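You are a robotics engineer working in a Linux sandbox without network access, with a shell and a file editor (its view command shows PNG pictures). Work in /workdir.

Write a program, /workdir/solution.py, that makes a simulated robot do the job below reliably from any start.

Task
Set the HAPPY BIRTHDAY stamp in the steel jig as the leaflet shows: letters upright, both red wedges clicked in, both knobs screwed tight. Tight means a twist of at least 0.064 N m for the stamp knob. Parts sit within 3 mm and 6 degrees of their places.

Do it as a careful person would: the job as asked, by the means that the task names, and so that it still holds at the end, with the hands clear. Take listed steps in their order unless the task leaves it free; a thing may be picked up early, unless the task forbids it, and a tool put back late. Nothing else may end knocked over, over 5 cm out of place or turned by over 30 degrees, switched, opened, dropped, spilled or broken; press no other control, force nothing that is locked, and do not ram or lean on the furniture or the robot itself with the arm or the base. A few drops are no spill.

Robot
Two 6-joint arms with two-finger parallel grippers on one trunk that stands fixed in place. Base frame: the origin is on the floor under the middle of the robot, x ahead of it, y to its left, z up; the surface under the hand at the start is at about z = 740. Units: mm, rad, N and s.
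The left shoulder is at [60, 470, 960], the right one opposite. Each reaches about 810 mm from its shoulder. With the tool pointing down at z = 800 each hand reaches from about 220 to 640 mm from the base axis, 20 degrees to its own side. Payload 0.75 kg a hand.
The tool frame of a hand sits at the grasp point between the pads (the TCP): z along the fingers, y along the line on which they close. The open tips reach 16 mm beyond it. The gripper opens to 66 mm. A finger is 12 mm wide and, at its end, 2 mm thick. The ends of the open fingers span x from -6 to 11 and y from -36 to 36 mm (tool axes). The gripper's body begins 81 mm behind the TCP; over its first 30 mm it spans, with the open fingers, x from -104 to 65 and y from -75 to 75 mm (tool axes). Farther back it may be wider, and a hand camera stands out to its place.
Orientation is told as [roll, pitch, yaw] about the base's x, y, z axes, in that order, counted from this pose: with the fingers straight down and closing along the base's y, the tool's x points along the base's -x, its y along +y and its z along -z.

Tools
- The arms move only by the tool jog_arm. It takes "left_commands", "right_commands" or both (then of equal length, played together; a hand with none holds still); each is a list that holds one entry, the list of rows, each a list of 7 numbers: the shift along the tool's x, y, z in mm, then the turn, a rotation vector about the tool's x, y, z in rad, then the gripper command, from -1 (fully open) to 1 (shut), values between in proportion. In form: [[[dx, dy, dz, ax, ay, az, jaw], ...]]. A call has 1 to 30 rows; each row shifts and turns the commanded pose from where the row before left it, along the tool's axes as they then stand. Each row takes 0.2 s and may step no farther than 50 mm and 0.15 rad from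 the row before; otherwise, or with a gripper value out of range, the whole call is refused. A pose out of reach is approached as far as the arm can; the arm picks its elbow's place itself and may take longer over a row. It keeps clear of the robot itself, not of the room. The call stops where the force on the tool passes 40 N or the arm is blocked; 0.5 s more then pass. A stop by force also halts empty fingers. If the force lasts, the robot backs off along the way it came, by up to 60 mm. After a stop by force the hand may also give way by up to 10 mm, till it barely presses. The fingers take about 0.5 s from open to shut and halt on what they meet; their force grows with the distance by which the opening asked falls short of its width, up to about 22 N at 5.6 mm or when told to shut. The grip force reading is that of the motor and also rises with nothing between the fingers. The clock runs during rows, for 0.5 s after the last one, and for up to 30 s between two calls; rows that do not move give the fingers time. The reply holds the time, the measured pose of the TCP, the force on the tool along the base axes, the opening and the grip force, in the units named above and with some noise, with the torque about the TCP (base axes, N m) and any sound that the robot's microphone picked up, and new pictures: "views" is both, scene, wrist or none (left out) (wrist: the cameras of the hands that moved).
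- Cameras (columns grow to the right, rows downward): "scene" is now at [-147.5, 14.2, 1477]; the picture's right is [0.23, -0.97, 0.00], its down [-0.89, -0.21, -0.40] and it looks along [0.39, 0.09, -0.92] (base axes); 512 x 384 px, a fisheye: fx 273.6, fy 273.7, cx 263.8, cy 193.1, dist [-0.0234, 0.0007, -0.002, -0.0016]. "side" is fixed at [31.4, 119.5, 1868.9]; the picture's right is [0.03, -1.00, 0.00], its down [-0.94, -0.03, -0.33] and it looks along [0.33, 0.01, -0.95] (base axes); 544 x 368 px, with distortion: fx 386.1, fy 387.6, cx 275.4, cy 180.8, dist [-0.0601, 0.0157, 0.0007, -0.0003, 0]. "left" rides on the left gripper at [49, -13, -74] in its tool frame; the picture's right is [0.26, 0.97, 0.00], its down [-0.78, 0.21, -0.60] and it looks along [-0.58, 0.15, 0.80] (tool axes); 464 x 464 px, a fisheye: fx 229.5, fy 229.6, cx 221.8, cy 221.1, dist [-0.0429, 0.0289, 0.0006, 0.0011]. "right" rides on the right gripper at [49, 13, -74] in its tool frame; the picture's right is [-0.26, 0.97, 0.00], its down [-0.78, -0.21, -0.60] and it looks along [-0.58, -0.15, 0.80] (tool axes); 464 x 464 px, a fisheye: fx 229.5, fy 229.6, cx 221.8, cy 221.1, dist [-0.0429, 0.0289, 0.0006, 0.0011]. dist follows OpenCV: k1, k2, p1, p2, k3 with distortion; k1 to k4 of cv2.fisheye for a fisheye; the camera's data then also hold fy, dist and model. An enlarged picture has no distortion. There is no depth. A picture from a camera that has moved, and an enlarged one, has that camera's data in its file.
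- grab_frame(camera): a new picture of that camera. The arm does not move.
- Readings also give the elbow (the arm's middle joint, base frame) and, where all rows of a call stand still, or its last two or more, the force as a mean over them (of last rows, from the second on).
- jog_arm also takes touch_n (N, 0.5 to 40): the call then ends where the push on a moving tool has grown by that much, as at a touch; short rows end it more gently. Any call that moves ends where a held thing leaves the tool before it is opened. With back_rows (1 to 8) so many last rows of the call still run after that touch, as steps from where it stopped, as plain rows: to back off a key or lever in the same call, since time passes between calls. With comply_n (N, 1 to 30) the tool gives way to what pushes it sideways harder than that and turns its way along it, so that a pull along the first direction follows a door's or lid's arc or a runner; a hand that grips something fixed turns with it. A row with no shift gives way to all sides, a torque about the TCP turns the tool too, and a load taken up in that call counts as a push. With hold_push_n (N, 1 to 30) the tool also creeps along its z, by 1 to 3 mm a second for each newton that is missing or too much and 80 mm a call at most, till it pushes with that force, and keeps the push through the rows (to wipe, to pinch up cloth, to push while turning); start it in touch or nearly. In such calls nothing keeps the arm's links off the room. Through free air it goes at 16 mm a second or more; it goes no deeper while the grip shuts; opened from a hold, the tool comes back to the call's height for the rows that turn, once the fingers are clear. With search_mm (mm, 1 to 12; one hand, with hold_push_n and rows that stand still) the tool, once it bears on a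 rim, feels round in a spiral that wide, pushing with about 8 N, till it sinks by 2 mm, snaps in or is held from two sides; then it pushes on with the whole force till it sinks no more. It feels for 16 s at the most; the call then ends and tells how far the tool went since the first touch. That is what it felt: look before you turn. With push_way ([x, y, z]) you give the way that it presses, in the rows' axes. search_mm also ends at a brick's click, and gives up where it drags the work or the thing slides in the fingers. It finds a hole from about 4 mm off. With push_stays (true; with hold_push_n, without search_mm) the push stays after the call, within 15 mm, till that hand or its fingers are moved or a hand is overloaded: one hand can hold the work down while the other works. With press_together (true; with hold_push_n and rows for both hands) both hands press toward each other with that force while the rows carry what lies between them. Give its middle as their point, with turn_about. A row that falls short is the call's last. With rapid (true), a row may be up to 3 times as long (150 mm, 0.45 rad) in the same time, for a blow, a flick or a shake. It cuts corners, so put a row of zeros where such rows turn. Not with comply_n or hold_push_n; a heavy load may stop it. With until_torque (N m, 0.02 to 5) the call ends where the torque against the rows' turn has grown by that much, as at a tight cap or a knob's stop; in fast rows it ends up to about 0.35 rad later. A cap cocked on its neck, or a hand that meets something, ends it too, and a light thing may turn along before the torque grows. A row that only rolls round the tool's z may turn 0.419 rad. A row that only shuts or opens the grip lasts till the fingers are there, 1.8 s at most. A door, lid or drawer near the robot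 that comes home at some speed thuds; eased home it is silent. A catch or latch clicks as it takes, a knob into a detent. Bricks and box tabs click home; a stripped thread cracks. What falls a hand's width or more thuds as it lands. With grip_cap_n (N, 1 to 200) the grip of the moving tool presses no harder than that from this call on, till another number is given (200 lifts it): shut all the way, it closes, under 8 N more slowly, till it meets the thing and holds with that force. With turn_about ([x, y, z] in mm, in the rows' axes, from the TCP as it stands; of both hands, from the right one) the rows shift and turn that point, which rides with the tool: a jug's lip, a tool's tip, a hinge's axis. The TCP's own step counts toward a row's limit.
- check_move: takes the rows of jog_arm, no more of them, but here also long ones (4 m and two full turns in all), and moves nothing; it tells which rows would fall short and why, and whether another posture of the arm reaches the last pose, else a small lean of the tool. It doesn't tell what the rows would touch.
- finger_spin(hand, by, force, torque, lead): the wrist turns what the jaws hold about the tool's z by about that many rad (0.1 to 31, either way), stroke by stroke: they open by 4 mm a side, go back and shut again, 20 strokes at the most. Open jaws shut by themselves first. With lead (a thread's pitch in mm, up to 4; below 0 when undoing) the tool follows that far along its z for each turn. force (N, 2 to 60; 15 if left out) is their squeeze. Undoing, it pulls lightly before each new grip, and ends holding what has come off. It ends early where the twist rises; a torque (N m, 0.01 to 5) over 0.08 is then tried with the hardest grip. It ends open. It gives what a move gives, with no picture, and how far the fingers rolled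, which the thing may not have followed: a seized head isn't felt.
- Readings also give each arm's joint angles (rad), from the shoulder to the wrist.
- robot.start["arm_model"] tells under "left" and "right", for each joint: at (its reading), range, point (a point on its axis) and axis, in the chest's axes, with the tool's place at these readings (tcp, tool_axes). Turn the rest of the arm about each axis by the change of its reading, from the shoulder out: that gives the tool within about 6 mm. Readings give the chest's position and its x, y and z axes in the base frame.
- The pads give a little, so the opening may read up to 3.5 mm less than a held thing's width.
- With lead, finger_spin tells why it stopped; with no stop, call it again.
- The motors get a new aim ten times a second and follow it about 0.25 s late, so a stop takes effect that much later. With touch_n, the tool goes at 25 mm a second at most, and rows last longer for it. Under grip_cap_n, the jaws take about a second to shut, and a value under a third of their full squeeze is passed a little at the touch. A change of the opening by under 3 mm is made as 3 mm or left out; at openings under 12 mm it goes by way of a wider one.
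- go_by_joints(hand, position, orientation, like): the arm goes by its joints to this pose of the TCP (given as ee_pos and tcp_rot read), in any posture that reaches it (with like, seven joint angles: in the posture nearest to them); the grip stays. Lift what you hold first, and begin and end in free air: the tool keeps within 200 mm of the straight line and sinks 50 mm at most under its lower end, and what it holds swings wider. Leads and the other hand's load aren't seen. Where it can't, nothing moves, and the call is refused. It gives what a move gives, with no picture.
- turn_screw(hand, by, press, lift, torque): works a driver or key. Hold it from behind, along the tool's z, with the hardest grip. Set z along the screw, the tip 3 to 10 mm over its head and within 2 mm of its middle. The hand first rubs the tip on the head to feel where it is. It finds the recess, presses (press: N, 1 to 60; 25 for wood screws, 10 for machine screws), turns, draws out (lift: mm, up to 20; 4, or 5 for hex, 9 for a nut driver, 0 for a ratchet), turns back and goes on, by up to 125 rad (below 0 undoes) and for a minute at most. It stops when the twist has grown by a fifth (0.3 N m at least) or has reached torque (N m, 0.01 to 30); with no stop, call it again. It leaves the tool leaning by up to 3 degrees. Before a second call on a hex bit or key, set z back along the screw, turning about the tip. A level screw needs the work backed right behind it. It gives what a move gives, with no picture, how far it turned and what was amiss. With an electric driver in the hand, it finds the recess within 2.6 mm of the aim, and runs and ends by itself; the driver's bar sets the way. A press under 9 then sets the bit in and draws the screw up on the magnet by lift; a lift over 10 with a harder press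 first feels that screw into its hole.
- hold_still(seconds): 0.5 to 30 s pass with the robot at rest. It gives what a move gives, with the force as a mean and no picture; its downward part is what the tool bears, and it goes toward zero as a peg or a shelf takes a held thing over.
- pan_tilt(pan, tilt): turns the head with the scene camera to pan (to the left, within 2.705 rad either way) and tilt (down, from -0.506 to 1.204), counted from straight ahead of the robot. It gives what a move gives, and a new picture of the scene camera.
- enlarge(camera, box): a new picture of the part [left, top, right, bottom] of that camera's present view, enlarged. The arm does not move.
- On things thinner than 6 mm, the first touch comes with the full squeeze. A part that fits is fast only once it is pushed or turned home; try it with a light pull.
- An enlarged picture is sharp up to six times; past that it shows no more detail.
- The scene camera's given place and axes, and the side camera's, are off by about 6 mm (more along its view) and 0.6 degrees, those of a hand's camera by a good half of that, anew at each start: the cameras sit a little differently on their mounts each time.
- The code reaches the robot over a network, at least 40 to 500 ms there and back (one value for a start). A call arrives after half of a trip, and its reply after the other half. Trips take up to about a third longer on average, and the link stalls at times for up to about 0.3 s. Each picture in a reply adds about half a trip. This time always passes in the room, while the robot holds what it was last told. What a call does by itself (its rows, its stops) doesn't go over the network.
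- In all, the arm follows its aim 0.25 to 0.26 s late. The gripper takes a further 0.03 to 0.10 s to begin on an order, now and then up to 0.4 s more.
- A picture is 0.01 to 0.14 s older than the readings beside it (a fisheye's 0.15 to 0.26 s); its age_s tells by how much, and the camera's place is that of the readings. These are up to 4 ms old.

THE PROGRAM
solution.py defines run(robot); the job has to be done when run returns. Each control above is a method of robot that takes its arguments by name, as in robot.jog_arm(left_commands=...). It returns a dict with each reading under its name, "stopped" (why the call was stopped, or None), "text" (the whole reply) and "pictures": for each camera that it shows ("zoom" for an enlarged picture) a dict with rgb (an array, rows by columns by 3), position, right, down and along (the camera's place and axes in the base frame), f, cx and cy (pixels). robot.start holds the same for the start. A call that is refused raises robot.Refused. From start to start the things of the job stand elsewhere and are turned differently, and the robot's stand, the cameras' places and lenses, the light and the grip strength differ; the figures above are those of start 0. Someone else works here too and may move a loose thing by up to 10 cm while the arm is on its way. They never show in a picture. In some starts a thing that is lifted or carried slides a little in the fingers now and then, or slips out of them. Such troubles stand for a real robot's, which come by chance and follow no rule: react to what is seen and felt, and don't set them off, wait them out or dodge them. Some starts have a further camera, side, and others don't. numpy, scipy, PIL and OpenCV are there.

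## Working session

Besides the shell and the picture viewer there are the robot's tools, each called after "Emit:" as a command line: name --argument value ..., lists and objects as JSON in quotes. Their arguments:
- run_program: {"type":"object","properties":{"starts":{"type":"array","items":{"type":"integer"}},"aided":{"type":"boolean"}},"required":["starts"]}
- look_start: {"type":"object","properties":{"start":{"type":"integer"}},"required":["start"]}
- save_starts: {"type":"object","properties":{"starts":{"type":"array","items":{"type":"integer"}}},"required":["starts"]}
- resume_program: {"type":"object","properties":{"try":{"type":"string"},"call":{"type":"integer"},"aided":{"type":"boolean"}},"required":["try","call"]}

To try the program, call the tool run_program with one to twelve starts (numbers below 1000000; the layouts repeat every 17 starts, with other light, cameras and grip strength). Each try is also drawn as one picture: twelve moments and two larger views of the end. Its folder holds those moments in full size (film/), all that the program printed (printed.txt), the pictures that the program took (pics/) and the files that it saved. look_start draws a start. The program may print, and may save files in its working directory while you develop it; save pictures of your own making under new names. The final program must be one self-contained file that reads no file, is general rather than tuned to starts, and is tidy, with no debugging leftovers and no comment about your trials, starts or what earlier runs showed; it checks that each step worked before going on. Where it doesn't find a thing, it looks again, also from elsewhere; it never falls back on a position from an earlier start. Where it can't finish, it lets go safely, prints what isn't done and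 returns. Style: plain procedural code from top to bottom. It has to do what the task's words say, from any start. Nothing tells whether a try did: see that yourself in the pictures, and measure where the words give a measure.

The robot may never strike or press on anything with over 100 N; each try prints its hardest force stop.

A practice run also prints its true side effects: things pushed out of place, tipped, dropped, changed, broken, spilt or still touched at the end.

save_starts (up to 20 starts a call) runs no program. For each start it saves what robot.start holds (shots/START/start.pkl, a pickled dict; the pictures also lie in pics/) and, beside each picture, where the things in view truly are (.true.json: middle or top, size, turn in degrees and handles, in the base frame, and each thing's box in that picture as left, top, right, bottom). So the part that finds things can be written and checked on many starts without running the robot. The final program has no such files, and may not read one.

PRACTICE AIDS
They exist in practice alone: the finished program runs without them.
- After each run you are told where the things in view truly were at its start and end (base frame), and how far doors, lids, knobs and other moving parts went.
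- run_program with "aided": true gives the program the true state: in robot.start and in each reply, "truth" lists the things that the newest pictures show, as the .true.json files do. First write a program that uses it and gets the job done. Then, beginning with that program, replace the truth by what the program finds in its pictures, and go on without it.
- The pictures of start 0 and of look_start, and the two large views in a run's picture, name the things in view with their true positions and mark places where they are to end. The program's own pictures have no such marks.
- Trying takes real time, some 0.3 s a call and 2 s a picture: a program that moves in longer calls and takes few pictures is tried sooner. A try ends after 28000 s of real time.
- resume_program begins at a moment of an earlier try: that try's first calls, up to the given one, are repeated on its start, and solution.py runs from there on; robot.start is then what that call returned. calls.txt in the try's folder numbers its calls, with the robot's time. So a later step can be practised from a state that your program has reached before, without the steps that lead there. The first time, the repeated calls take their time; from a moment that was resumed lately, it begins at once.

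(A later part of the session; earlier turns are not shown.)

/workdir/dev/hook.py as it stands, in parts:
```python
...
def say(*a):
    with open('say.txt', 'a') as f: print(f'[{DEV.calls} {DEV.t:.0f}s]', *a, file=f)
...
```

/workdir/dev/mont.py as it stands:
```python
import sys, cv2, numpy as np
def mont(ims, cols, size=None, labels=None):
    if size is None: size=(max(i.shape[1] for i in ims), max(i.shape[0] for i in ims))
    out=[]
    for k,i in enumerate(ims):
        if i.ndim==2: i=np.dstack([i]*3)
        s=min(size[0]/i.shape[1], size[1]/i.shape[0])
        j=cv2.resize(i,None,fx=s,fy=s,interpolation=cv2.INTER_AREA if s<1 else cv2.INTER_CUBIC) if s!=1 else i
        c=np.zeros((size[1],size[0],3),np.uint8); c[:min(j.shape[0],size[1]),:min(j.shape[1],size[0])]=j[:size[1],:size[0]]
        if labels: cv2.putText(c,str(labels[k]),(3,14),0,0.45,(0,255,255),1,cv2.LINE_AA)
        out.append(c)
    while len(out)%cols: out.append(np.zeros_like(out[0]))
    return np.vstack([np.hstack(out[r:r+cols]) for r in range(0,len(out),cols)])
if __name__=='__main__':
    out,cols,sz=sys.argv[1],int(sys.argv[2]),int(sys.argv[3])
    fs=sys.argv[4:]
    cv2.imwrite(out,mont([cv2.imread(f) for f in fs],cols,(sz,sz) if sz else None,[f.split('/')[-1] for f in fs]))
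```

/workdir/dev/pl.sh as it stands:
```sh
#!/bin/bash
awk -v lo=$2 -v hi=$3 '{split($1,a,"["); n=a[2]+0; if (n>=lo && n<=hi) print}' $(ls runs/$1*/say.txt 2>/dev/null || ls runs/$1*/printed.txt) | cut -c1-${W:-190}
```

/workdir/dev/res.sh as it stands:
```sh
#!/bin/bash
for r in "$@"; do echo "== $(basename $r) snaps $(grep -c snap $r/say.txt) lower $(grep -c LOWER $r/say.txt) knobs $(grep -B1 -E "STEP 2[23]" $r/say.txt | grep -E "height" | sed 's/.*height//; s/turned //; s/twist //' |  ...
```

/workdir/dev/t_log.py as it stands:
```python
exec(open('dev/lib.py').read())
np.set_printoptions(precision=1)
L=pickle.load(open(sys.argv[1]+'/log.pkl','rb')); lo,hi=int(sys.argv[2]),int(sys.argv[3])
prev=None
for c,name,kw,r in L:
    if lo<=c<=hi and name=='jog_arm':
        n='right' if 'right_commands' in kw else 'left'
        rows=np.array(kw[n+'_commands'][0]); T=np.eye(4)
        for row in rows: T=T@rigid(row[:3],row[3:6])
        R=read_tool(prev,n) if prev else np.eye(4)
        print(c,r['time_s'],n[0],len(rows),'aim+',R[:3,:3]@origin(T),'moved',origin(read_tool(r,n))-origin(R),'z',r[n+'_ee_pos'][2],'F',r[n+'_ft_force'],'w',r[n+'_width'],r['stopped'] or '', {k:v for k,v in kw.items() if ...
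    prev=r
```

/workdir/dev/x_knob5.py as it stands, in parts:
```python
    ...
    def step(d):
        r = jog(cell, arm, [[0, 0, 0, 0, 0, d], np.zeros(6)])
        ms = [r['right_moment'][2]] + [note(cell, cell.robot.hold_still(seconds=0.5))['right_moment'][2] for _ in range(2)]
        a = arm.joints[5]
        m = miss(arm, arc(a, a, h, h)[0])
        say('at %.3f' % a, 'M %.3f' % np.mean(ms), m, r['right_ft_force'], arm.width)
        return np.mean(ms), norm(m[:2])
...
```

Emit:
run_program --starts '[120,121,122,123,124,125,127,128,129,130,131,132]'

```text
start 120: the program ran to its end; ended at 2266 s after 1175 calls; force stops 0; side effects: none; picture: runs/028_start120/film.png
truly, at the start (base frame, mm): stamp frame middle [708.0, -394.0, 754.0], turned 169.0 degrees; flower stamp middle [557.0, 21.0, 758.0], turned -134.0 degrees; letter h stamp middle [318.0, 57.0, 758.0], turned 23.0 degrees; letter a stamp middle [534.0, -59.0, 758.0], turned 4.0 degrees; letter p stamp middle [565.0, 69.0, 758.0], turned 3.0 degrees; letter p stamp middle [384.0, 74.0, 758.0], turned -133.0 degrees; letter y stamp middle [615.0, 307.0, 758.0], turned 155.0 degrees; flower stamp middle [337.0, -359.0, 758.0], turned 55.0 degrees; letter b stamp middle [610.0, -201.0, 758.0], turned -135.0 degrees; letter i stamp middle [337.0, 172.0, 758.0], turned -41.0 degrees; letter r stamp middle [388.0, 255.0, 758.0], turned 89.0 degrees; letter t stamp middle [428.0, 288.0, 758.0], turned 75.0 degrees; letter h stamp middle [344.0, 428.0, 758.0], turned 141.0 degrees; letter d stamp middle [585.0, 363.0, 758.0], turned 112.0 degrees; letter a stamp middle [514.0, 131.0, 758.0], turned -34.0 degrees; letter y stamp middle [520.0, 87.0, 758.0], turned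 -153.0 degrees
truly, at the end (base frame, mm): stamp frame middle [452.0, -33.0, 762.0], turned -90.0 degrees; flower stamp middle [473.0, -78.0, 766.0], turned -90.0 degrees; letter h stamp middle [473.0, 6.0, 766.0], turned -90.0 degrees; letter a stamp middle [431.0, -66.0, 766.0], turned -90.0 degrees; letter p stamp middle [473.0, -42.0, 766.0], turned -90.0 degrees; letter p stamp middle [473.0, -26.0, 766.0], turned -90.0 degrees; letter y stamp middle [473.0, -58.0, 766.0], turned -90.0 degrees; flower stamp middle [473.0, 26.0, 766.0], turned -90.0 degrees; letter b stamp middle [431.0, 30.0, 766.0], turned -90.0 degrees; letter i stamp middle [431.0, 14.0, 766.0], turned -90.0 degrees; letter r stamp middle [431.0, -2.0, 766.0], turned -90.0 degrees; letter t stamp middle [431.0, -18.0, 766.0], turned -90.0 degrees; letter h stamp middle [431.0, -34.0, 766.0], turned -91.0 degrees; letter d stamp middle [431.0, -50.0, 766.0], turned -90.0 degrees; letter a stamp middle [473.0, -10.0, 766.0], turned -90.0 degrees; letter y stamp middle [431.0, -82.0, 766.0], turned -90.0 degrees

start 121: the program ran to its end; ended at 2484 s after 1167 calls; force stops 0; side effects: none; picture: runs/028_start121/film.png
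truly, at the start (base frame, mm): stamp frame middle [286.0, -66.0, 754.0], turned 89.0 degrees; flower stamp middle [552.0, 401.0, 758.0], turned -178.0 degrees; letter h stamp middle [474.0, -254.0, 758.0], turned -151.0 degrees; letter a stamp middle [514.0, -206.0, 758.0], turned 161.0 degrees; letter p stamp middle [316.0, 138.0, 758.0], turned 150.0 degrees; letter p stamp middle [575.0, 259.0, 758.0], turned 165.0 degrees; letter y stamp middle [520.0, 6.0, 758.0], turned 162.0 degrees; flower stamp middle [369.0, -324.0, 758.0], turned 67.0 degrees; letter b stamp middle [423.0, -319.0, 758.0], turned -124.0 degrees; letter i stamp middle [630.0, 250.0, 758.0], turned -159.0 degrees; letter r stamp middle [438.0, 289.0, 758.0], turned -3.0 degrees; letter t stamp middle [346.0, 278.0, 758.0], turned 30.0 degrees; letter h stamp middle [552.0, -98.0, 758.0], turned 143.0 degrees; letter d stamp middle [618.0, 113.0, 758.0], turned -124.0 degrees; letter a stamp middle [498.0, -412.0, 758.0], turned -137.0 degrees; letter y stamp middle [571.0, 99.0, 758.0], turned 54.0 degrees
truly, at the end (base frame, mm): stamp frame middle [452.0, -33.0, 762.0], turned -90.0 degrees; flower stamp middle [473.0, -78.0, 766.0], turned 90.0 degrees; letter h stamp middle [473.0, 6.0, 766.0], turned -90.0 degrees; letter a stamp middle [473.0, -10.0, 766.0], turned -90.0 degrees; letter p stamp middle [473.0, -26.0, 766.0], turned -90.0 degrees; letter p stamp middle [473.0, -42.0, 766.0], turned -90.0 degrees; letter y stamp middle [431.0, -82.0, 766.0], turned -90.0 degrees; flower stamp middle [473.0, 26.0, 766.0], turned -90.0 degrees; letter b stamp middle [431.0, 30.0, 766.0], turned -90.0 degrees; letter i stamp middle [431.0, 14.0, 766.0], turned -90.0 degrees; letter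 r stamp middle [431.0, -2.0, 766.0], turned -90.0 degrees; letter t stamp middle [431.0, -18.0, 766.0], turned -90.0 degrees; letter h stamp middle [431.0, -34.0, 766.0], turned -90.0 degrees; letter d stamp middle [431.0, -50.0, 766.0], turned -90.0 degrees; letter a stamp middle [431.0, -66.0, 766.0], turned -90.0 degrees; letter y stamp middle [473.0, -58.0, 766.0], turned -90.0 degrees

start 122: the program ran to its end; ended at 2410 s after 1226 calls; force stops 0; side effects: none; picture: runs/028_start122/film.png
truly, at the start (base frame, mm): stamp frame middle [616.0, -330.0, 754.0], turned -98.0 degrees; flower stamp middle [652.0, 257.0, 758.0], turned 88.0 degrees; letter h stamp middle [289.0, -391.0, 758.0], turned 62.0 degrees; letter a stamp middle [517.0, -53.0, 758.0], turned 14.0 degrees; letter p stamp middle [613.0, 357.0, 758.0], turned -153.0 degrees; letter p stamp middle [714.0, 210.0, 758.0], turned -100.0 degrees; letter y stamp middle [394.0, 368.0, 758.0], turned -47.0 degrees; flower stamp middle [557.0, -108.0, 758.0], turned 162.0 degrees; letter b stamp middle [469.0, -447.0, 758.0], turned 154.0 degrees; letter i stamp middle [360.0, 102.0, 758.0], turned 81.0 degrees; letter r stamp middle [241.0, 188.0, 758.0], turned 118.0 degrees; letter t stamp middle [420.0, 196.0, 758.0], turned -26.0 degrees; letter h stamp middle [388.0, 11.0, 758.0], turned -173.0 degrees; letter d stamp middle [277.0, 55.0, 758.0], turned -139.0 degrees; letter a stamp middle [574.0, 57.0, 758.0], turned 129.0 degrees; letter y stamp middle [517.0, 109.0, 758.0], turned -132.0 degrees
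truly, at the end (base frame, mm): stamp frame middle [452.0, -33.0, 762.0], turned -90.0 degrees; flower stamp middle [473.0, -78.0, 766.0], turned -90.0 degrees; letter h stamp middle [431.0, -34.0, 766.0], turned -90.0 degrees; letter a stamp middle [473.0, -10.0, 766.0], turned -90.0 degrees; letter p stamp middle [473.0, -26.0, 766.0], turned -90.0 degrees; letter p stamp middle [473.0, -42.0, 766.0], turned -90.0 degrees; letter y stamp middle [473.0, -58.0, 766.0], turned -90.0 degrees; flower stamp middle [473.0, 26.0, 766.0], turned -90.0 degrees; letter b stamp middle [431.0, 30.0, 766.0], turned -90.0 degrees; letter i stamp middle [431.0, 14.0, 766.0], turned -90.0 degrees; letter r stamp middle [431.0, -2.0, 766.0], turned -90.0 degrees; letter t stamp middle [431.0, -18.0, 766.0], turned -90.0 degrees; letter h stamp middle [473.0, 6.0, 766.0], turned -90.0 degrees; letter d stamp middle [431.0, -50.0, 766.0], turned -90.0 degrees; letter a stamp middle [431.0, -66.0, 766.0], turned -90.0 degrees; letter y stamp middle [431.0, -83.0, 766.0], turned -90.0 degrees

start 123: the program ran to its end; ended at 2218 s after 1139 calls; force stops 0; side effects: none; picture: runs/028_start123/film.png
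truly, at the start (base frame, mm): stamp frame middle [566.0, -490.0, 754.0], turned 3.0 degrees; flower stamp middle [299.0, -3.0, 758.0], turned -117.0 degrees; letter h stamp middle [485.0, -260.0, 758.0], turned 138.0 degrees; letter a stamp middle [494.0, -395.0, 758.0], turned -164.0 degrees; letter p stamp middle [404.0, 86.0, 758.0], turned -72.0 degrees; letter p stamp middle [319.0, -47.0, 758.0], turned -61.0 degrees; letter y stamp middle [347.0, -102.0, 758.0], turned 170.0 degrees; flower stamp middle [549.0, -185.0, 758.0], turned 95.0 degrees; letter b stamp middle [427.0, -276.0, 758.0], turned 22.0 degrees; letter i stamp middle [552.0, -132.0, 758.0], turned -8.0 degrees; letter r stamp middle [430.0, 296.0, 758.0], turned 70.0 degrees; letter t stamp middle [584.0, 75.0, 758.0], turned -55.0 degrees; letter h stamp middle [539.0, 316.0, 758.0], turned -86.0 degrees; letter d stamp middle [511.0, 356.0, 758.0], turned 12.0 degrees; letter a stamp middle [389.0, -218.0, 758.0], turned 116.0 degrees; letter y stamp middle [398.0, 213.0, 758.0], turned 48.0 degrees
truly, at the end (base frame, mm): stamp frame middle [452.0, -83.0, 762.0], turned -90.0 degrees; flower stamp middle [473.0, -24.0, 766.0], turned -90.0 degrees; letter h stamp middle [473.0, -44.0, 766.0], turned -90.0 degrees; letter a stamp middle [431.0, -117.0, 766.0], turned -90.0 degrees; letter p stamp middle [473.0, -92.0, 766.0], turned -90.0 degrees; letter p stamp middle [473.0, -76.0, 766.0], turned -90.0 degrees; letter y stamp middle [473.0, -108.0, 766.0], turned -90.0 degrees; flower stamp middle [473.0, -128.0, 766.0], turned 90.0 degrees; letter b stamp middle [431.0, -20.0, 766.0], turned -90.0 degrees; letter i stamp middle [431.0, -36.0, 766.0], turned -90.0 degrees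; letter r stamp middle [431.0, -52.0, 766.0], turned -90.0 degrees; letter t stamp middle [431.0, -68.0, 766.0], turned -90.0 degrees; letter h stamp middle [431.0, -84.0, 766.0], turned -90.0 degrees; letter d stamp middle [431.0, -101.0, 766.0], turned -90.0 degrees; letter a stamp middle [473.0, -60.0, 766.0], turned -90.0 degrees; letter y stamp middle [431.0, -133.0, 766.0], turned -90.0 degrees

start 124: the program ran to its end; ended at 2330 s after 1199 calls; force stops 0; side effects: none; picture: runs/028_start124/film.png
truly, at the start (base frame, mm): stamp frame middle [543.0, -333.0, 754.0], turned -118.0 degrees; flower stamp middle [454.0, 225.0, 758.0], turned 113.0 degrees; letter h stamp middle [567.0, 10.0, 758.0], turned 48.0 degrees; letter a stamp middle [411.0, -345.0, 758.0], turned 89.0 degrees; letter p stamp middle [354.0, 381.0, 758.0], turned 8.0 degrees; letter p stamp middle [450.0, 374.0, 758.0], turned -108.0 degrees; letter y stamp middle [629.0, -44.0, 758.0], turned -3.0 degrees; flower stamp middle [322.0, -82.0, 758.0], turned 170.0 degrees; letter b stamp middle [392.0, -415.0, 758.0], turned -100.0 degrees; letter i stamp middle [358.0, -19.0, 758.0], turned 156.0 degrees; letter r stamp middle [526.0, 66.0, 758.0], turned 141.0 degrees; letter t stamp middle [565.0, 260.0, 758.0], turned -61.0 degrees; letter h stamp middle [620.0, 285.0, 758.0], turned -166.0 degrees; letter d stamp middle [351.0, 44.0, 758.0], turned 93.0 degrees; letter a stamp middle [565.0, -175.0, 758.0], turned 19.0 degrees; letter y stamp middle [631.0, 221.0, 758.0], turned 25.0 degrees
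truly, at the end (base frame, mm): stamp frame middle [452.0, -33.0, 762.0], turned -90.0 degrees; flower stamp middle [473.0, -78.0, 766.0], turned 90.0 degrees; letter h stamp middle [431.0, -34.0, 766.0], turned -90.0 degrees; letter a stamp middle [473.0, -10.0, 766.0], turned -90.0 degrees; letter p stamp middle [473.0, -26.0, 766.0], turned -90.0 degrees; letter p stamp middle [473.0, -42.0, 766.0], turned -90.0 degrees; letter y stamp middle [431.0, -82.0, 766.0], turned -90.0 degrees; flower stamp middle [473.0, 26.0, 766.0], turned -90.0 degrees; letter b stamp middle [431.0, 30.0, 766.0], turned -90.0 degrees; letter i stamp middle [431.0, 14.0, 766.0], turned -90.0 degrees; letter r stamp middle [431.0, -2.0, 766.0], turned -90.0 degrees; letter t stamp middle [431.0, -18.0, 766.0], turned -90.0 degrees; letter h stamp middle [473.0, 6.0, 766.0], turned -90.0 degrees; letter d stamp middle [431.0, -50.0, 766.0], turned -90.0 degrees; letter a stamp middle [431.0, -66.0, 766.0], turned -90.0 degrees; letter y stamp middle [473.0, -58.0, 766.0], turned -90.0 degrees

start 125: the program ran to its end; ended at 2206 s after 1129 calls; force stops 0; side effects: none; picture: runs/028_start125/film.png
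truly, at the start (base frame, mm): stamp frame middle [574.0, -348.0, 754.0], turned -42.0 degrees; flower stamp middle [267.0, -90.0, 758.0], turned 105.0 degrees; letter h stamp middle [550.0, -139.0, 758.0], turned 7.0 degrees; letter a stamp middle [353.0, 59.0, 758.0], turned -10.0 degrees; letter p stamp middle [624.0, 280.0, 758.0], turned 105.0 degrees; letter p stamp middle [575.0, 215.0, 758.0], turned -54.0 degrees; letter y stamp middle [425.0, 401.0, 758.0], turned 54.0 degrees; flower stamp middle [321.0, -206.0, 758.0], turned -123.0 degrees; letter b stamp middle [404.0, -460.0, 758.0], turned -50.0 degrees; letter i stamp middle [268.0, 200.0, 758.0], turned -103.0 degrees; letter r stamp middle [424.0, 106.0, 758.0], turned 106.0 degrees; letter t stamp middle [519.0, 93.0, 758.0], turned -135.0 degrees; letter h stamp middle [561.0, 26.0, 758.0], turned -134.0 degrees; letter d stamp middle [341.0, 190.0, 758.0], turned 150.0 degrees; letter a stamp middle [376.0, -10.0, 758.0], turned 71.0 degrees; letter y stamp middle [609.0, -27.0, 758.0], turned 80.0 degrees
truly, at the end (base frame, mm): stamp frame middle [452.0, -33.0, 762.0], turned -90.0 degrees; flower stamp middle [473.0, 26.0, 766.0], turned 90.0 degrees; letter h stamp middle [431.0, -34.0, 766.0], turned -90.0 degrees; letter a stamp middle [473.0, -10.0, 766.0], turned -90.0 degrees; letter p stamp middle [473.0, -42.0, 766.0], turned -90.0 degrees; letter p stamp middle [473.0, -26.0, 766.0], turned -90.0 degrees; letter y stamp middle [473.0, -58.0, 766.0], turned -90.0 degrees; flower stamp middle [473.0, -78.0, 766.0], turned -90.0 degrees; letter b stamp middle [431.0, 30.0, 766.0], turned -90.0 degrees; letter i stamp middle [431.0, 14.0, 766.0], turned -90.0 degrees; letter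 r stamp middle [431.0, -2.0, 766.0], turned -90.0 degrees; letter t stamp middle [431.0, -18.0, 766.0], turned -90.0 degrees; letter h stamp middle [473.0, 6.0, 766.0], turned -90.0 degrees; letter d stamp middle [431.0, -50.0, 766.0], turned -90.0 degrees; letter a stamp middle [431.0, -66.0, 766.0], turned -90.0 degrees; letter y stamp middle [431.0, -82.0, 766.0], turned -90.0 degrees

start 127: the program ran to its end; ended at 2747 s after 1173 calls; force stops 0; side effects: none; picture: runs/028_start127/film.png
truly, at the start (base frame, mm): stamp frame middle [738.0, -458.0, 754.0], turned -19.0 degrees; flower stamp middle [412.0, 47.0, 758.0], turned -71.0 degrees; letter h stamp middle [424.0, -336.0, 758.0], turned 29.0 degrees; letter a stamp middle [632.0, -257.0, 758.0], turned 14.0 degrees; letter p stamp middle [380.0, 331.0, 758.0], turned 19.0 degrees; letter p stamp middle [625.0, 263.0, 758.0], turned -1.0 degrees; letter y stamp middle [465.0, 157.0, 758.0], turned -93.0 degrees; flower stamp middle [524.0, -206.0, 758.0], turned -26.0 degrees; letter b stamp middle [564.0, 4.0, 758.0], turned 90.0 degrees; letter i stamp middle [280.0, -7.0, 758.0], turned 146.0 degrees; letter r stamp middle [565.0, 80.0, 758.0], turned 179.0 degrees; letter t stamp middle [461.0, 262.0, 758.0], turned -137.0 degrees; letter h stamp middle [630.0, -138.0, 758.0], turned -9.0 degrees; letter d stamp middle [519.0, 125.0, 758.0], turned -30.0 degrees; letter a stamp middle [337.0, -78.0, 758.0], turned 13.0 degrees; letter y stamp middle [279.0, 124.0, 758.0], turned -83.0 degrees
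truly, at the end (base frame, mm): stamp frame middle [452.0, -133.0, 762.0], turned -90.0 degrees; flower stamp middle [473.0, -178.0, 766.0], turned -90.0 degrees; letter h stamp middle [473.0, -94.0, 766.0], turned -90.0 degrees; letter a stamp middle [431.0, -166.0, 766.0], turned -90.0 degrees; letter p stamp middle [473.0, -126.0, 766.0], turned -90.0 degrees; letter p stamp middle [473.0, -142.0, 766.0], turned -90.0 degrees; letter y stamp middle [431.0, -182.0, 766.0], turned -90.0 degrees; flower stamp middle [473.0, -74.0, 766.0], turned 90.0 degrees; letter b stamp middle [431.0, -70.0, 766.0], turned -90.0 degrees; letter i stamp middle [431.0, -86.0, 766.0], turned -90.0 degrees; letter r stamp middle [431.0, -102.0, 766.0], turned -90.0 degrees; letter t stamp middle [431.0, -118.0, 766.0], turned -90.0 degrees; letter h stamp middle [431.0, -134.0, 766.0], turned -90.0 degrees; letter d stamp middle [431.0, -150.0, 766.0], turned -90.0 degrees; letter a stamp middle [473.0, -110.0, 766.0], turned -90.0 degrees; letter y stamp middle [473.0, -158.0, 766.0], turned -90.0 degrees

start 128: the program ran to its end; ended at 2668 s after 1402 calls; force stops 0; side effects: none; picture: runs/028_start128/film.png
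truly, at the start (base frame, mm): stamp frame middle [630.0, -318.0, 754.0], turned -86.0 degrees; flower stamp middle [653.0, 30.0, 758.0], turned -113.0 degrees; letter h stamp middle [362.0, -306.0, 758.0], turned 66.0 degrees; letter a stamp middle [741.0, -389.0, 758.0], turned -27.0 degrees; letter p stamp middle [412.0, 42.0, 758.0], turned -111.0 degrees; letter p stamp middle [523.0, 417.0, 758.0], turned 38.0 degrees; letter y stamp middle [456.0, 404.0, 758.0], turned -94.0 degrees; flower stamp middle [542.0, -309.0, 758.0], turned 45.0 degrees; letter b stamp middle [590.0, 32.0, 758.0], turned 102.0 degrees; letter i stamp middle [273.0, 342.0, 758.0], turned -104.0 degrees; letter r stamp middle [346.0, 239.0, 758.0], turned 178.0 degrees; letter t stamp middle [545.0, 312.0, 758.0], turned 87.0 degrees; letter h stamp middle [592.0, 206.0, 758.0], turned -155.0 degrees; letter d stamp middle [758.0, 275.0, 758.0], turned 171.0 degrees; letter a stamp middle [393.0, -383.0, 758.0], turned 105.0 degrees; letter y stamp middle [391.0, 92.0, 758.0], turned -59.0 degrees
truly, at the end (base frame, mm): stamp frame middle [502.0, -33.0, 762.0], turned -90.0 degrees; flower stamp middle [523.0, -78.0, 766.0], turned -90.0 degrees; letter h stamp middle [523.0, 6.0, 766.0], turned -90.0 degrees; letter a stamp middle [481.0, -66.0, 766.0], turned -90.0 degrees; letter p stamp middle [523.0, -26.0, 766.0], turned -90.0 degrees; letter p stamp middle [523.0, -42.0, 766.0], turned -90.0 degrees; letter y stamp middle [523.0, -58.0, 766.0], turned -90.0 degrees; flower stamp middle [523.0, 26.0, 766.0], turned 90.0 degrees; letter b stamp middle [481.0, 30.0, 766.0], turned -90.0 degrees; letter i stamp middle [481.0, 14.0, 766.0], turned -90.0 degrees; letter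 r stamp middle [481.0, -2.0, 766.0], turned -90.0 degrees; letter t stamp middle [481.0, -18.0, 766.0], turned -90.0 degrees; letter h stamp middle [481.0, -34.0, 766.0], turned -90.0 degrees; letter d stamp middle [481.0, -50.0, 766.0], turned -90.0 degrees; letter a stamp middle [523.0, -10.0, 766.0], turned -90.0 degrees; letter y stamp middle [481.0, -82.0, 766.0], turned -90.0 degrees

start 129: the program ran to its end; ended at 2569 s after 1247 calls; force stops 0; side effects: none; picture: runs/028_start129/film.png
truly, at the start (base frame, mm): stamp frame middle [573.0, -237.0, 754.0], turned -90.0 degrees; flower stamp middle [266.0, 183.0, 758.0], turned -179.0 degrees; letter h stamp middle [382.0, -35.0, 758.0], turned 119.0 degrees; letter a stamp middle [546.0, -405.0, 758.0], turned 134.0 degrees; letter p stamp middle [621.0, 151.0, 758.0], turned -122.0 degrees; letter p stamp middle [599.0, 293.0, 758.0], turned -178.0 degrees; letter y stamp middle [374.0, 72.0, 758.0], turned 36.0 degrees; flower stamp middle [523.0, 36.0, 758.0], turned -70.0 degrees; letter b stamp middle [253.0, -274.0, 758.0], turned 177.0 degrees; letter i stamp middle [571.0, 123.0, 758.0], turned 8.0 degrees; letter r stamp middle [556.0, 353.0, 758.0], turned -80.0 degrees; letter t stamp middle [612.0, 349.0, 758.0], turned -16.0 degrees; letter h stamp middle [588.0, -90.0, 758.0], turned 101.0 degrees; letter d stamp middle [329.0, 148.0, 758.0], turned -35.0 degrees; letter a stamp middle [374.0, -403.0, 758.0], turned 19.0 degrees; letter y stamp middle [472.0, -212.0, 758.0], turned 118.0 degrees
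truly, at the end (base frame, mm): stamp frame middle [452.0, -33.0, 762.0], turned -90.0 degrees; flower stamp middle [473.0, 26.0, 766.0], turned -90.0 degrees; letter h stamp middle [473.0, 6.0, 766.0], turned -90.0 degrees; letter a stamp middle [473.0, -10.0, 766.0], turned -90.0 degrees; letter p stamp middle [473.0, -42.0, 766.0], turned -90.0 degrees; letter p stamp middle [473.0, -26.0, 766.0], turned -90.0 degrees; letter y stamp middle [431.0, -82.0, 766.0], turned -90.0 degrees; flower stamp middle [473.0, -78.0, 766.0], turned -90.0 degrees; letter b stamp middle [431.0, 30.0, 766.0], turned -90.0 degrees; letter i stamp middle [431.0, 14.0, 766.0], turned -90.0 degrees; letter r stamp middle [431.0, -2.0, 766.0], turned -90.0 degrees; letter t stamp middle [431.0, -18.0, 766.0], turned -90.0 degrees; letter h stamp middle [431.0, -34.0, 766.0], turned -90.0 degrees; letter d stamp middle [431.0, -50.0, 766.0], turned -90.0 degrees; letter a stamp middle [431.0, -66.0, 766.0], turned -90.0 degrees; letter y stamp middle [473.0, -58.0, 766.0], turned -90.0 degrees

start 130: the program ran to its end; ended at 2653 s after 1349 calls; force stops 0; side effects: none; picture: runs/028_start130/film.png
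truly, at the start (base frame, mm): stamp frame middle [688.0, -412.0, 754.0], turned 34.0 degrees; flower stamp middle [605.0, -51.0, 758.0], turned 96.0 degrees; letter h stamp middle [428.0, -342.0, 758.0], turned -165.0 degrees; letter a stamp middle [495.0, -430.0, 758.0], turned 76.0 degrees; letter p stamp middle [578.0, 218.0, 758.0], turned -76.0 degrees; letter p stamp middle [409.0, -114.0, 758.0], turned 36.0 degrees; letter y stamp middle [569.0, -3.0, 758.0], turned 156.0 degrees; flower stamp middle [656.0, -270.0, 758.0], turned 85.0 degrees; letter b stamp middle [421.0, -394.0, 758.0], turned -125.0 degrees; letter i stamp middle [356.0, 6.0, 758.0], turned -23.0 degrees; letter r stamp middle [541.0, 355.0, 758.0], turned 137.0 degrees; letter t stamp middle [347.0, 198.0, 758.0], turned 60.0 degrees; letter h stamp middle [647.0, 109.0, 758.0], turned 127.0 degrees; letter d stamp middle [623.0, -10.0, 758.0], turned -142.0 degrees; letter a stamp middle [621.0, -161.0, 758.0], turned -29.0 degrees; letter y stamp middle [621.0, 280.0, 758.0], turned 39.0 degrees
truly, at the end (base frame, mm): stamp frame middle [502.0, -83.0, 762.0], turned -90.0 degrees; flower stamp middle [523.0, -128.0, 766.0], turned -90.0 degrees; letter h stamp middle [523.0, -44.0, 766.0], turned -90.0 degrees; letter a stamp middle [523.0, -60.0, 766.0], turned -90.0 degrees; letter p stamp middle [523.0, -92.0, 766.0], turned -90.0 degrees; letter p stamp middle [523.0, -76.0, 766.0], turned -90.0 degrees; letter y stamp middle [523.0, -108.0, 766.0], turned -90.0 degrees; flower stamp middle [523.0, -24.0, 766.0], turned 90.0 degrees; letter b stamp middle [481.0, -20.0, 766.0], turned -90.0 degrees; letter i stamp middle [481.0, -36.0, 766.0], turned -90.0 degrees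; letter r stamp middle [481.0, -52.0, 766.0], turned -90.0 degrees; letter t stamp middle [481.0, -68.0, 766.0], turned -90.0 degrees; letter h stamp middle [481.0, -84.0, 766.0], turned -90.0 degrees; letter d stamp middle [481.0, -100.0, 766.0], turned -90.0 degrees; letter a stamp middle [481.0, -116.0, 766.0], turned -90.0 degrees; letter y stamp middle [481.0, -132.0, 766.0], turned -90.0 degrees

start 131: the program ran to its end; ended at 2376 s after 1223 calls; force stops 0; side effects: none; picture: runs/028_start131/film.png
truly, at the start (base frame, mm): stamp frame middle [301.0, -78.0, 754.0], turned 110.0 degrees; flower stamp middle [364.0, 226.0, 758.0], turned -90.0 degrees; letter h stamp middle [552.0, -128.0, 758.0], turned 3.0 degrees; letter a stamp middle [588.0, -98.0, 758.0], turned -101.0 degrees; letter p stamp middle [449.0, 444.0, 758.0], turned 34.0 degrees; letter p stamp middle [546.0, 385.0, 758.0], turned 95.0 degrees; letter y stamp middle [480.0, 104.0, 758.0], turned 94.0 degrees; flower stamp middle [602.0, 11.0, 758.0], turned -176.0 degrees; letter b stamp middle [467.0, -403.0, 758.0], turned -63.0 degrees; letter i stamp middle [527.0, 58.0, 758.0], turned -170.0 degrees; letter r stamp middle [298.0, 78.0, 758.0], turned -14.0 degrees; letter t stamp middle [619.0, 314.0, 758.0], turned 27.0 degrees; letter h stamp middle [663.0, 339.0, 758.0], turned 143.0 degrees; letter d stamp middle [423.0, 321.0, 758.0], turned 24.0 degrees; letter a stamp middle [422.0, -225.0, 758.0], turned -54.0 degrees; letter y stamp middle [571.0, 61.0, 758.0], turned -86.0 degrees
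truly, at the end (base frame, mm): stamp frame middle [452.0, -33.0, 762.0], turned -90.0 degrees; flower stamp middle [473.0, 26.0, 766.0], turned 90.0 degrees; letter h stamp middle [473.0, 6.0, 766.0], turned -90.0 degrees; letter a stamp middle [431.0, -66.0, 766.0], turned -90.0 degrees; letter p stamp middle [473.0, -42.0, 766.0], turned -90.0 degrees; letter p stamp middle [473.0, -26.0, 766.0], turned -90.0 degrees; letter y stamp middle [473.0, -58.0, 766.0], turned -90.0 degrees; flower stamp middle [473.0, -78.0, 766.0], turned -90.0 degrees; letter b stamp middle [431.0, 30.0, 766.0], turned -90.0 degrees; letter i stamp middle [431.0, 14.0, 766.0], turned -90.0 degrees; letter r stamp middle [431.0, -2.0, 766.0], turned -90.0 degrees; letter t stamp middle [431.0, -18.0, 766.0], turned -90.0 degrees; letter h stamp middle [431.0, -34.0, 766.0], turned -90.0 degrees; letter d stamp middle [431.0, -50.0, 766.0], turned -90.0 degrees; letter a stamp middle [473.0, -10.0, 766.0], turned -90.0 degrees; letter y stamp middle [431.0, -82.0, 766.0], turned -90.0 degrees

start 132: the program ran to its end; ended at 2568 s after 1179 calls; force stops 0; side effects: none; picture: runs/028_start132/film.png
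truly, at the start (base frame, mm): stamp frame middle [557.0, -285.0, 754.0], turned -107.0 degrees; flower stamp middle [326.0, 248.0, 758.0], turned 2.0 degrees; letter h stamp middle [323.0, -220.0, 758.0], turned 120.0 degrees; letter a stamp middle [300.0, -100.0, 758.0], turned -73.0 degrees; letter p stamp middle [404.0, 164.0, 758.0], turned -145.0 degrees; letter p stamp middle [577.0, 409.0, 758.0], turned 92.0 degrees; letter y stamp middle [638.0, 263.0, 758.0], turned 90.0 degrees; flower stamp middle [552.0, 38.0, 758.0], turned -4.0 degrees; letter b stamp middle [377.0, -287.0, 758.0], turned -38.0 degrees; letter i stamp middle [563.0, 212.0, 758.0], turned -113.0 degrees; letter r stamp middle [378.0, 240.0, 758.0], turned 64.0 degrees; letter t stamp middle [589.0, 269.0, 758.0], turned 82.0 degrees; letter h stamp middle [458.0, 317.0, 758.0], turned 32.0 degrees; letter d stamp middle [327.0, 357.0, 758.0], turned 128.0 degrees; letter a stamp middle [400.0, -390.0, 758.0], turned -64.0 degrees; letter y stamp middle [527.0, 150.0, 758.0], turned 177.0 degrees
truly, at the end (base frame, mm): stamp frame middle [452.0, -33.0, 762.0], turned -90.0 degrees; flower stamp middle [473.0, 26.0, 766.0], turned 90.0 degrees; letter h stamp middle [473.0, 6.0, 766.0], turned -90.0 degrees; letter a stamp middle [431.0, -66.0, 766.0], turned -90.0 degrees; letter p stamp middle [473.0, -26.0, 766.0], turned -90.0 degrees; letter p stamp middle [473.0, -42.0, 766.0], turned -90.0 degrees; letter y stamp middle [431.0, -82.0, 766.0], turned -90.0 degrees; flower stamp middle [473.0, -78.0, 766.0], turned -90.0 degrees; letter b stamp middle [431.0, 30.0, 766.0], turned -90.0 degrees; letter i stamp middle [431.0, 14.0, 766.0], turned -90.0 degrees; letter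 r stamp middle [431.0, -2.0, 766.0], turned -90.0 degrees; letter t stamp middle [431.0, -18.0, 766.0], turned -90.0 degrees; letter h stamp middle [431.0, -34.0, 766.0], turned -90.0 degrees; letter d stamp middle [431.0, -50.0, 766.0], turned -90.0 degrees; letter a stamp middle [473.0, -10.0, 766.0], turned -90.0 degrees; letter y stamp middle [473.0, -58.0, 766.0], turned -90.0 degrees
```

```bash
cd /workdir; dev/res.sh runs/028*
```

```text
== 028_start120 snaps 2 lower 2 knobs  16.60 38.6 0.33| 16.24 38.4 0.27| 
== 028_start121 snaps 2 lower 3 knobs  16.57 38.7 0.15| 16.09 38.5 0.31| 
[313 639s] TROUBLE the stamp is not as it was seen 
[323 656s] TROUBLE the stamp is not as it was seen 
[336 682s]   POSE stamp share 0.71 [572.47 327.31 758.03] was [576.55 329.96 758.05] axes z [-0. -0.  1.] cpu 43
== 028_start122 snaps 2 lower 2 knobs  16.52 38.6 0.32| 16.29 39.1 0.24| 
[752 1354s] TROUBLE the wedge does not go into its slot 
[754 1357s]   ASIDE wedge
[812 1465s] TROUBLE the wedge is not between the fingers 
== 028_start123 snaps 2 lower 2 knobs  16.70 38.9 0.20| 16.35 38.3 0.22| 
[707 1268s] TROUBLE the knob is not between the fingers 
== 028_start124 snaps 2 lower 1 knobs  16.45 38.7 0.23| 16.40 38.7 0.37| 
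== 028_start125 snaps 2 lower 1 knobs  16.51 38.7 0.29| 16.54 38.8 0.20| 
== 028_start127 snaps 2 lower 3 knobs  16.34 39.1 0.25| 16.47 38.6 0.27| 
== 028_start128 snaps 2 lower 3 knobs  15.86 22.9 0.24| 16.42 38.6 0.36| 
[69 149s]   MAKE ROOM wedge None
[976 1793s] TROUBLE the left hand does not get where it is sent 
[1023 1883s] TROUBLE the left hand does not get where it is sent 
== 028_start129 snaps 2 lower 2 knobs  16.55 39.0 0.21| 16.10 38.6 0.29| 
[342 691s] TROUBLE the stamp is not as it was seen 
== 028_start130 snaps 2 lower 8 knobs  16.61 38.3 0.18| 16.50 38.7 0.21| 
== 028_start131 snaps 2 lower 2 knobs  16.48 38.8 0.23| 16.19 38.4 0.22| 
[779 1412s] TROUBLE the wedge is not seen in its place 
== 028_start132 snaps 2 lower 1 knobs  16.54 38.6 0.26| 16.28 38.6 0.22| 
[974 2084s] TROUBLE the knob is not as it was seen 
```

```bash
cd /workdir; W=150 dev/pl.sh 028_start122 725 830 | grep -v "fit r frame"; echo; W=150 dev/pl.sh 028_start123 698 722
```

```text
[725 1312s]     settle 5 [-0.07  0.72 -1.4 ] [-0.12  0.18 -0.18]
[728 1316s]   fit r wedgeH share 0.99 [-1.38  0.16  1.04] [ 0.19  0.07 -0.12] z 57.4 w 18.3
[730 1321s]   fit r wedgeH share 0.95 [-0.17  0.14  0.09] [-0.3  -0.74 -0.11] z 53.2 w 18.3
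[733 1324s]   fit r wedgeH share 0.90 [ 0.01 -0.16 -0.05] [-0.13  0.1  -0.37] z 36.8 w 18.3
[735 1330s]     glide 3 miss [-3.18 -2.51 -8.63] [-0.8   0.67  0.34] [-12.4, -9.1, 11.8]
[736 1331s]     glide 1 miss [ 0.69 -0.5   2.43] [-0.15 -0.33  0.24] [4.9, 2.6, -6.4]
[737 1331s]   fit r wedgeH share 0.90 [ 0.26 -0.06 -0.2 ] [0.12 0.08 0.31] z 36.2 w 18.3
[739 1333s]   fit r wedgeH share 0.84 [-0.28  0.16  0.31] [-0.11 -0.04 -0.36] z 35.5 w 18.3
[743 1341s]     glide 3 miss [-4.79 -1.88 -8.7 ] [-0.73  1.32  0.03] [-12.6, -7.4, 9.4]
[744 1342s]     glide 1 miss [-3.51 -0.27 -0.38] [-0.23  0.67  0.24] [5.0, 3.0, -6.8]
[745 1342s]   fit r wedgeH share 0.92 [ 0.13 -0.1  -0.1 ] [ 0.04 -0.06 -0.02] z 39.1 w 18.3
[747 1344s]   fit r wedgeH share 0.87 [-0.16  0.09 -0.03] [-0.17  0.02 -0.1 ] z 35.5 w 18.3
[750 1351s]     glide 3 miss [-1.19 -0.95 -3.07] [-0.13  0.33 -0.1 ] [-12.1, -5.2, 3.8]
[751 1352s]     glide 1 miss [-0.17 -1.54 -4.12] [-0.02  0.08  0.07] [-7.3, -4.8, 6.6]
[752 1354s]     glide 1 miss [-2.03 -0.93 -2.48] [-0.14  0.23  0.17] [11.4, 6.5, -7.8]
[752 1354s] TROUBLE the wedge does not go into its slot 
[754 1357s]     glide 1 miss [-1.24 -0.23 -1.71] [0.12 0.26 0.16] [1.5, 1.7, -7.0]
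[754 1357s]   ASIDE wedge
[755 1357s]   fit r wedgeH share 0.94 [-0.01 -0.01 -0.05] [ 0.29 -0.02  0.27] z 67.6 w 18.3
[771 1380s] survey {'leaflet': 0, 'jig': 0, 'frame': 0, 'wedge': 2, 'knob': 2} EKL []
[771 1380s] PLAN wedge None [298. -73.] ('right', 'tilt 45', np.float64(19.5), 4.5, True, array([475., -96.]), 5.7)
[771 1380s] PLAN wedge None [ 471. -283.] ('right', 'tilt 40', np.float64(19.5), 4.5, True, array([475., -96.]), 7.1)
[773 1389s]   fit r wedge share 0.89 [ 0.03 -0.69  2.15] [-0.04 -0.09  0.07] z 8.7 w 65.9
[773 1389s]   fit r wedge share 0.69 [-1.74  1.8   0.38] [0.28 0.85 0.25] z 8.9 w 65.9
[780 1400s]   fit r wedgeH share 1.00 [0.17 0.12 2.3 ] [ 0.18 -0.67  0.48] z 57.4 w 18.3
[783 1408s]   fit r wedgeH share 0.99 [-0.7   0.18  0.65] [-0.22  0.39 -0.62] z 55.7 w 18.3
[785 1410s]   fit r wedgeH share 0.92 [ 0.32  0.06 -0.03] [0.21 0.12 0.33] z 35.9 w 18.3
[787 1415s]     glide 3 miss [0.39 0.16 0.18] [0.19 0.1  0.13] [-10.7, -4.6, 3.4]
[788 1416s]     glide 1 miss [-0.73  0.26 -2.02] [ 0.19 -0.01  0.06] [-7.7, -6.3, 8.8]
[795 1433s]   fit r wedge share 0.66 [1.09 0.87 2.52] [ 0.1  -0.09 -0.03] z 10.8 w 65.9
[795 1433s]   IN FRAME [1.12 0.91 2.52] [ 0.1  -0.09 -0.03]
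[800 1440s] PRESS 5 [-1.37 -2.55  1.14] [-8.8, -7.1, 7.6] [-0.43  0.2  -0.28]
[801 1442s] PRESS 9 [-1.37 -2.45  1.24] [8.7, 8.0, 12.8] [-0.43  0.2  -0.28]
[802 1443s] REPLY jog_arm {} None ['heard: snap']
[802 1443s] PRESS 13 [-0.93 -1.94  2.15] [3.5, 3.4, 13.3] [-0.36  0.06 -0.28]
[805 1449s] STEP 20 set_wedge -21.0
[805 1449s] PLAN wedge None [ 471. -283.] ('right', 'tilt 35', np.float64(19.5), 4.5, True, array([433., -96.]), 7.3)
[807 1456s]   fit r wedge share 0.95 [ 0.75 -0.96 -0.21] [ 0.41  0.35 -0.27] z 6.5 w 65.9
[807 1456s]   fit r wedge share 0.71 [-0.01  0.   -1.94] [0.01 0.14 0.11] z 4.2 w 65.9
[812 1465s] TROUBLE the wedge is not between the fingers 
[824 1476s] survey {'leaflet': 0, 'jig': 0, 'frame': 0, 'wedge': 1, 'knob': 2} EKL []
[824 1476s] PLAN wedge None [ 498. -208.] ('right', 'tilt 0', np.float64(37.6), 4.5, False, array([ 304., -119.]), 10.3)
[826 1485s]   fit r wedge share 0.91 [0.04 0.16 1.08] [ 0.4   0.57 -0.38] z 7.9 w 65.9
[826 1485s]   fit r wedge share 0.52 [ 0.02 -0.38  0.86] [ 0.08 -0.45  0.08] z 8.4 w 65.9

[699 1247s] STEP 21 set_knob -96.0
[699 1247s] PLAN knob None [461. 159.] ('left', 'tilt 46', np.float64(28.0), 4.5, True, array([449.,  13.]), 3.0)
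[699 1247s] PLAN knob None [ 639. -140.] ('right', 'tilt 30', np.float64(46.0), 4.5, False, array([305., -81.]), 6.8)
[702 1260s]   fit l knob share 0.72 [-0.54 -0.55 -0.8 ] [-0.11  1.56 -0.  ] z 10.4 w 66.1
[707 1268s] TROUBLE the knob is not between the fingers 
[719 1283s] survey {'leaflet': 0, 'jig': 0, 'frame': 0, 'wedge': 0, 'knob': 2} EKL []
[719 1283s] PLAN knob None [430. 270.] ('left', 'tilt 41', np.float64(28.0), 4.5, True, array([449.,  13.]), 3.0)
[719 1283s] PLAN knob None [ 639. -140.] ('right', 'tilt 30', np.float64(46.0), 4.5, False, array([285., -38.]), 6.8)
[721 1292s]   fit l knob share 0.93 [ 0.06  0.48 -0.04] [-1.53  1.43 -0.34] z 10.9 w 66.1
```

```bash
cd /workdir; cat > dev/t_entry.py <<'E'
import re,glob,sys,numpy as np,os
np.set_printoptions(suppress=True,precision=1,linewidth=200)
R={}
for run in sorted(sum([glob.glob(a) for a in sys.argv[1:]],[])):
    f=run+'/say.txt' if os.path.exists(run+'/say.txt') else run+'/printed.txt'
    L=open(f).read().split('\n'); out=[]
    for k,l in enumerate(L):
        m=re.search(r'STEP \d+ (\S+) ?(\S*) ?(\S*)',l)
        if m: step=m.groups()
        if 'glide 3' in l:
            v=[float(x) for x in re.findall(r'-?\d+\.\d*',l.split('miss')[1])]
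            w=[float(x) for x in re.findall(r'-?\d+\.\d*',L[k+1].split('miss')[1])] if 'miss' in L[k+1] else [0,0,0]
            bad=v[2]<-5 or w[2]<-4
            R.setdefault(step[:2],[]).append(bad)
            if bad: out.append(f'{step[0][4:]}{step[1]}/{step[2]}@{l.split()[0][1:]} {np.array(v[:3])}'+(f' {np.array(w[:3])}' if v[2]>=-5 else ''))
    print(run[5:],*out,sep='  ')
for k,v in R.items(): print(k,len(v),sum(v))
E
python3 dev/t_entry.py 'runs/02[5-8]*'
```

```text
025_start101  stamp21.0/1@133 [-0.9 -0.4 -2. ] [-1.3 -2.7 -4.4]  stamp21.0/4@263 [-0.7 -0.4 -2.2] [-1.2 -2.3 -5.6]  stamp-21.0/5@616 [-0.8  1.  -3.5] [-1.4 -0.2 -4.6]
025_start102  stamp21.0/0@111 [ -6.   -3.  -14.5]  stamp21.0/0@117 [ -4.2  -2.5 -15.3]  stamp21.0/0@123 [ -5.4  -4.4 -14.3]  stamp21.0/1@195 [ 0.1  0.  -1.1] [ 0.3 -1.8 -4.5]  stamp-21.0/3@657 [ -5.4  -3.3 -12.5]  wedge-21.0/@936 [-4.7 -1.9 -9.4]
025_start103
025_start104  stamp21.0/5@290 [ 0.2 -0.8 -3.1] [-0.3 -2.4 -5.5]
026_start105
026_start106  wedge21.0/@644 [-5.1 -1.6 -9.2]
026_start107
026_start108
026_start109
026_start110
026_start111  wedge-21.0/@925 [-3.6 -1.1 -9.6]
026_start112  wedge21.0/@763 [-4.9 -2.  -9. ]  wedge21.0/@770 [-3.2 -1.5 -9.1]
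027_start113
027_start114
027_start115
027_start116
027_start117
027_start118
027_start119
027_start126
028_start120
028_start121
028_start122  wedge21.0/@735 [-3.2 -2.5 -8.6]  wedge21.0/@743 [-4.8 -1.9 -8.7]  wedge21.0/@750 [-1.2 -0.9 -3.1] [-0.2 -1.5 -4.1]
028_start123  wedge21.0/@633 [-4.  -1.9 -8.7]
028_start124
028_start125
028_start127
028_start128
028_start129
028_start130
028_start131
028_start132
('set_stamp', '21.0') 224 7
('set_stamp', '-21.0') 251 2
('set_wedge', '21.0') 38 7
('set_wedge', '-21.0') 33 2
```

```bash
cd /workdir; python3 dev/mont.py /tmp/m.png 3 600 runs/028_start122/v0733* runs/028_start122/v0737*wedgeH* runs/028_start123/v06[23]*wedgeH* | head; ls runs/028_start122/v0733* runs/028_start123/v06[23]*wedgeH*;  python3 dev/t_log.py runs/028_start122 729 752; python3 dev/t_log.py runs/028_start123 627 642
```

```text
runs/028_start122/v0733_189_wedgeH.jpg
runs/028_start122/v0733_190_frame.jpg
runs/028_start123/v0625_180_wedgeH.jpg
runs/028_start123/v0627_181_wedgeH.jpg
runs/028_start123/v0629_183_wedgeH.jpg
runs/028_start123/v0635_185_wedgeH.jpg
runs/028_start123/v0639_187_wedgeH.jpg
729 1321.2 r 20 aim+ [164.  192.6   8.1] moved [165.3 191.9  19.6] z 830.4 F [-11.4, -6.3, 2.6] w 18.3  
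731 1323.1 r 5 aim+ [-5.9  5.7  0.8] moved [ -9.4   4.5 -17.9] z 812.5 F [11.4, 6.1, -6.1] w 18.3  
732 1324.3 r 3 aim+ [ 5.4 -2.  -5.3] moved [ 3.4 -0.5  1.7] z 814.2 F [-2.3, -1.2, -1.1] w 18.3  
734 1325.8 r 3 aim+ [ -2.9  -1.6 -17.4] moved [-0.1 -0.1 -5.2] z 809.0 F [-6.4, -5.0, 4.3] w 18.3  
735 1329.6 r 16 aim+ [ -0.2  -1.  -15.9] moved [ 4.1  1.2 -7. ] z 802.0 F [-12.4, -9.1, 11.8] w 18.3  
736 1331.2 r 5 aim+ [ 5.2  1.7 44.3] moved [-2.  -1.8 11.9] z 813.9 F [4.9, 2.6, -6.4] w 18.3  
738 1333.1 r 5 aim+ [-5.4  0.8 -3.4] moved [-3.1  1.3 -0.7] z 813.2 F [12.0, 6.3, -6.3] w 18.3  
740 1334.6 r 3 aim+ [ -4.5  -4.5 -24.6] moved [ 0.7  0.3 -3. ] z 810.2 F [0.2, -0.3, 4.0] w 18.3  
741 1335.8 r 3 aim+ [-0.6 -1.7 -2.2] moved [-3.  -2.2 -3.6] z 806.6 F [-8.1, -4.1, 3.3] w 18.3  
742 1337.0 r 3 aim+ [ 8.1  5.2 23.5] moved [2.6 0.6 1.2] z 807.8 F [1.2, 0.6, -6.6] w 18.3  
743 1340.8 r 16 aim+ [ -3.1  -3.8 -33.6] moved [ 5.3  1.2 -5.8] z 802.0 F [-12.6, -7.4, 9.4] w 18.3  
744 1342.5 r 5 aim+ [ 4.7  1.8 44.3] moved [ 0.3 -1.5 14.6] z 816.6 F [5.0, 3.0, -6.8] w 18.3  
746 1344.3 r 5 aim+ [-8.1  1.  -6.3] moved [-5.5  0.8 -3.3] z 813.3 F [12.8, 6.6, -6.9] w 18.3  
748 1345.8 r 3 aim+ [ -4.4  -2.5 -25.1] moved [-1.4  0.8 -6. ] z 807.3 F [-4.6, -2.7, 4.1] w 18.3  
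749 1347.0 r 3 aim+ [ 7.5  0.2 21.2] moved [ 2.1 -1.1 -0.3] z 807.0 F [5.2, 3.8, -6.2] w 18.3  
750 1350.8 r 16 aim+ [ -3.2  -2.1 -32.1] moved [  2.3   0.5 -10.8] z 796.2 F [-12.1, -5.2, 3.8] w 18.3  
751 1352.2 r 4 aim+ [ 2.5  0.3 -6.9] moved [ 0.1  0.7 -5.9] z 790.3 F [-7.3, -4.8, 6.6] w 18.3  
752 1354.0 r 6 aim+ [ 0.4  0.9 48. ] moved [ 1.9 -0.9 28.1] z 818.4 F [11.4, 6.5, -7.8] w 18.3  
628 1125.8 r 5 aim+ [ -3.4  -1.2 -20.7] moved [  1.2   0.2 -17.9] z 814.8 F [1.3, 0.5, 3.2] w 18.5  
630 1127.3 r 3 aim+ [-0.8 -0.6 -4.9] moved [-1.1  1.5 -3.6] z 811.2 F [2.6, 0.7, 3.7] w 18.5  
631 1128.6 r 3 aim+ [ 2.9 -0.3  0.9] moved [-1.2 -1.1 -2.6] z 808.6 F [-8.1, -2.9, 4.0] w 18.5  
632 1129.8 r 3 aim+ [ 7.2  1.7 20.3] moved [ 1.2 -0.6  0.7] z 809.3 F [1.5, 0.8, -4.8] w 18.5  
633 1133.7 r 16 aim+ [ -5.5  -2.2 -34.1] moved [ 5.   1.7 -6.1] z 803.2 F [-13.0, -7.5, 14.0] w 18.5  
634 1135.3 r 5 aim+ [ 5.1  1.5 43. ] moved [-1.9 -1.4 12.4] z 815.6 F [-0.6, 1.3, -7.0] w 18.5  
636 1137.3 r 5 aim+ [-6.1  0.4 -3.4] moved [-2.2  0.1  1.2] z 816.8 F [12.6, 4.5, -6.4] w 18.5  
637 1138.6 r 3 aim+ [ -2.9  -2.2 -17.7] moved [-3.2  0.5 -2.1] z 814.7 F [-10.4, -4.1, 3.7] w 18.5  
638 1139.8 r 3 aim+ [ 6.  -0.5  9.5] moved [ 3.1 -1.1  0.3] z 815.0 F [-6.1, -2.3, -1.2] w 18.5  
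640 1141.4 r 3 aim+ [ -6.8  -1.5 -17.4] moved [ 0.9  1.  -4.5] z 810.5 F [3.2, 1.3, 3.7] w 18.5  
641 1142.7 r 3 aim+ [-3.3 -0.6 -0.8] moved [-3.  -0.7 -1.2] z 809.3 F [-0.5, 0.9, 3.1] w 18.5  
642 1146.6 r 16 aim+ [  6.    1.7 -12.1] moved [  3.   -0.3 -15. ] z 794.3 F [-10.9, -4.4, 3.9] w 18.5  
```

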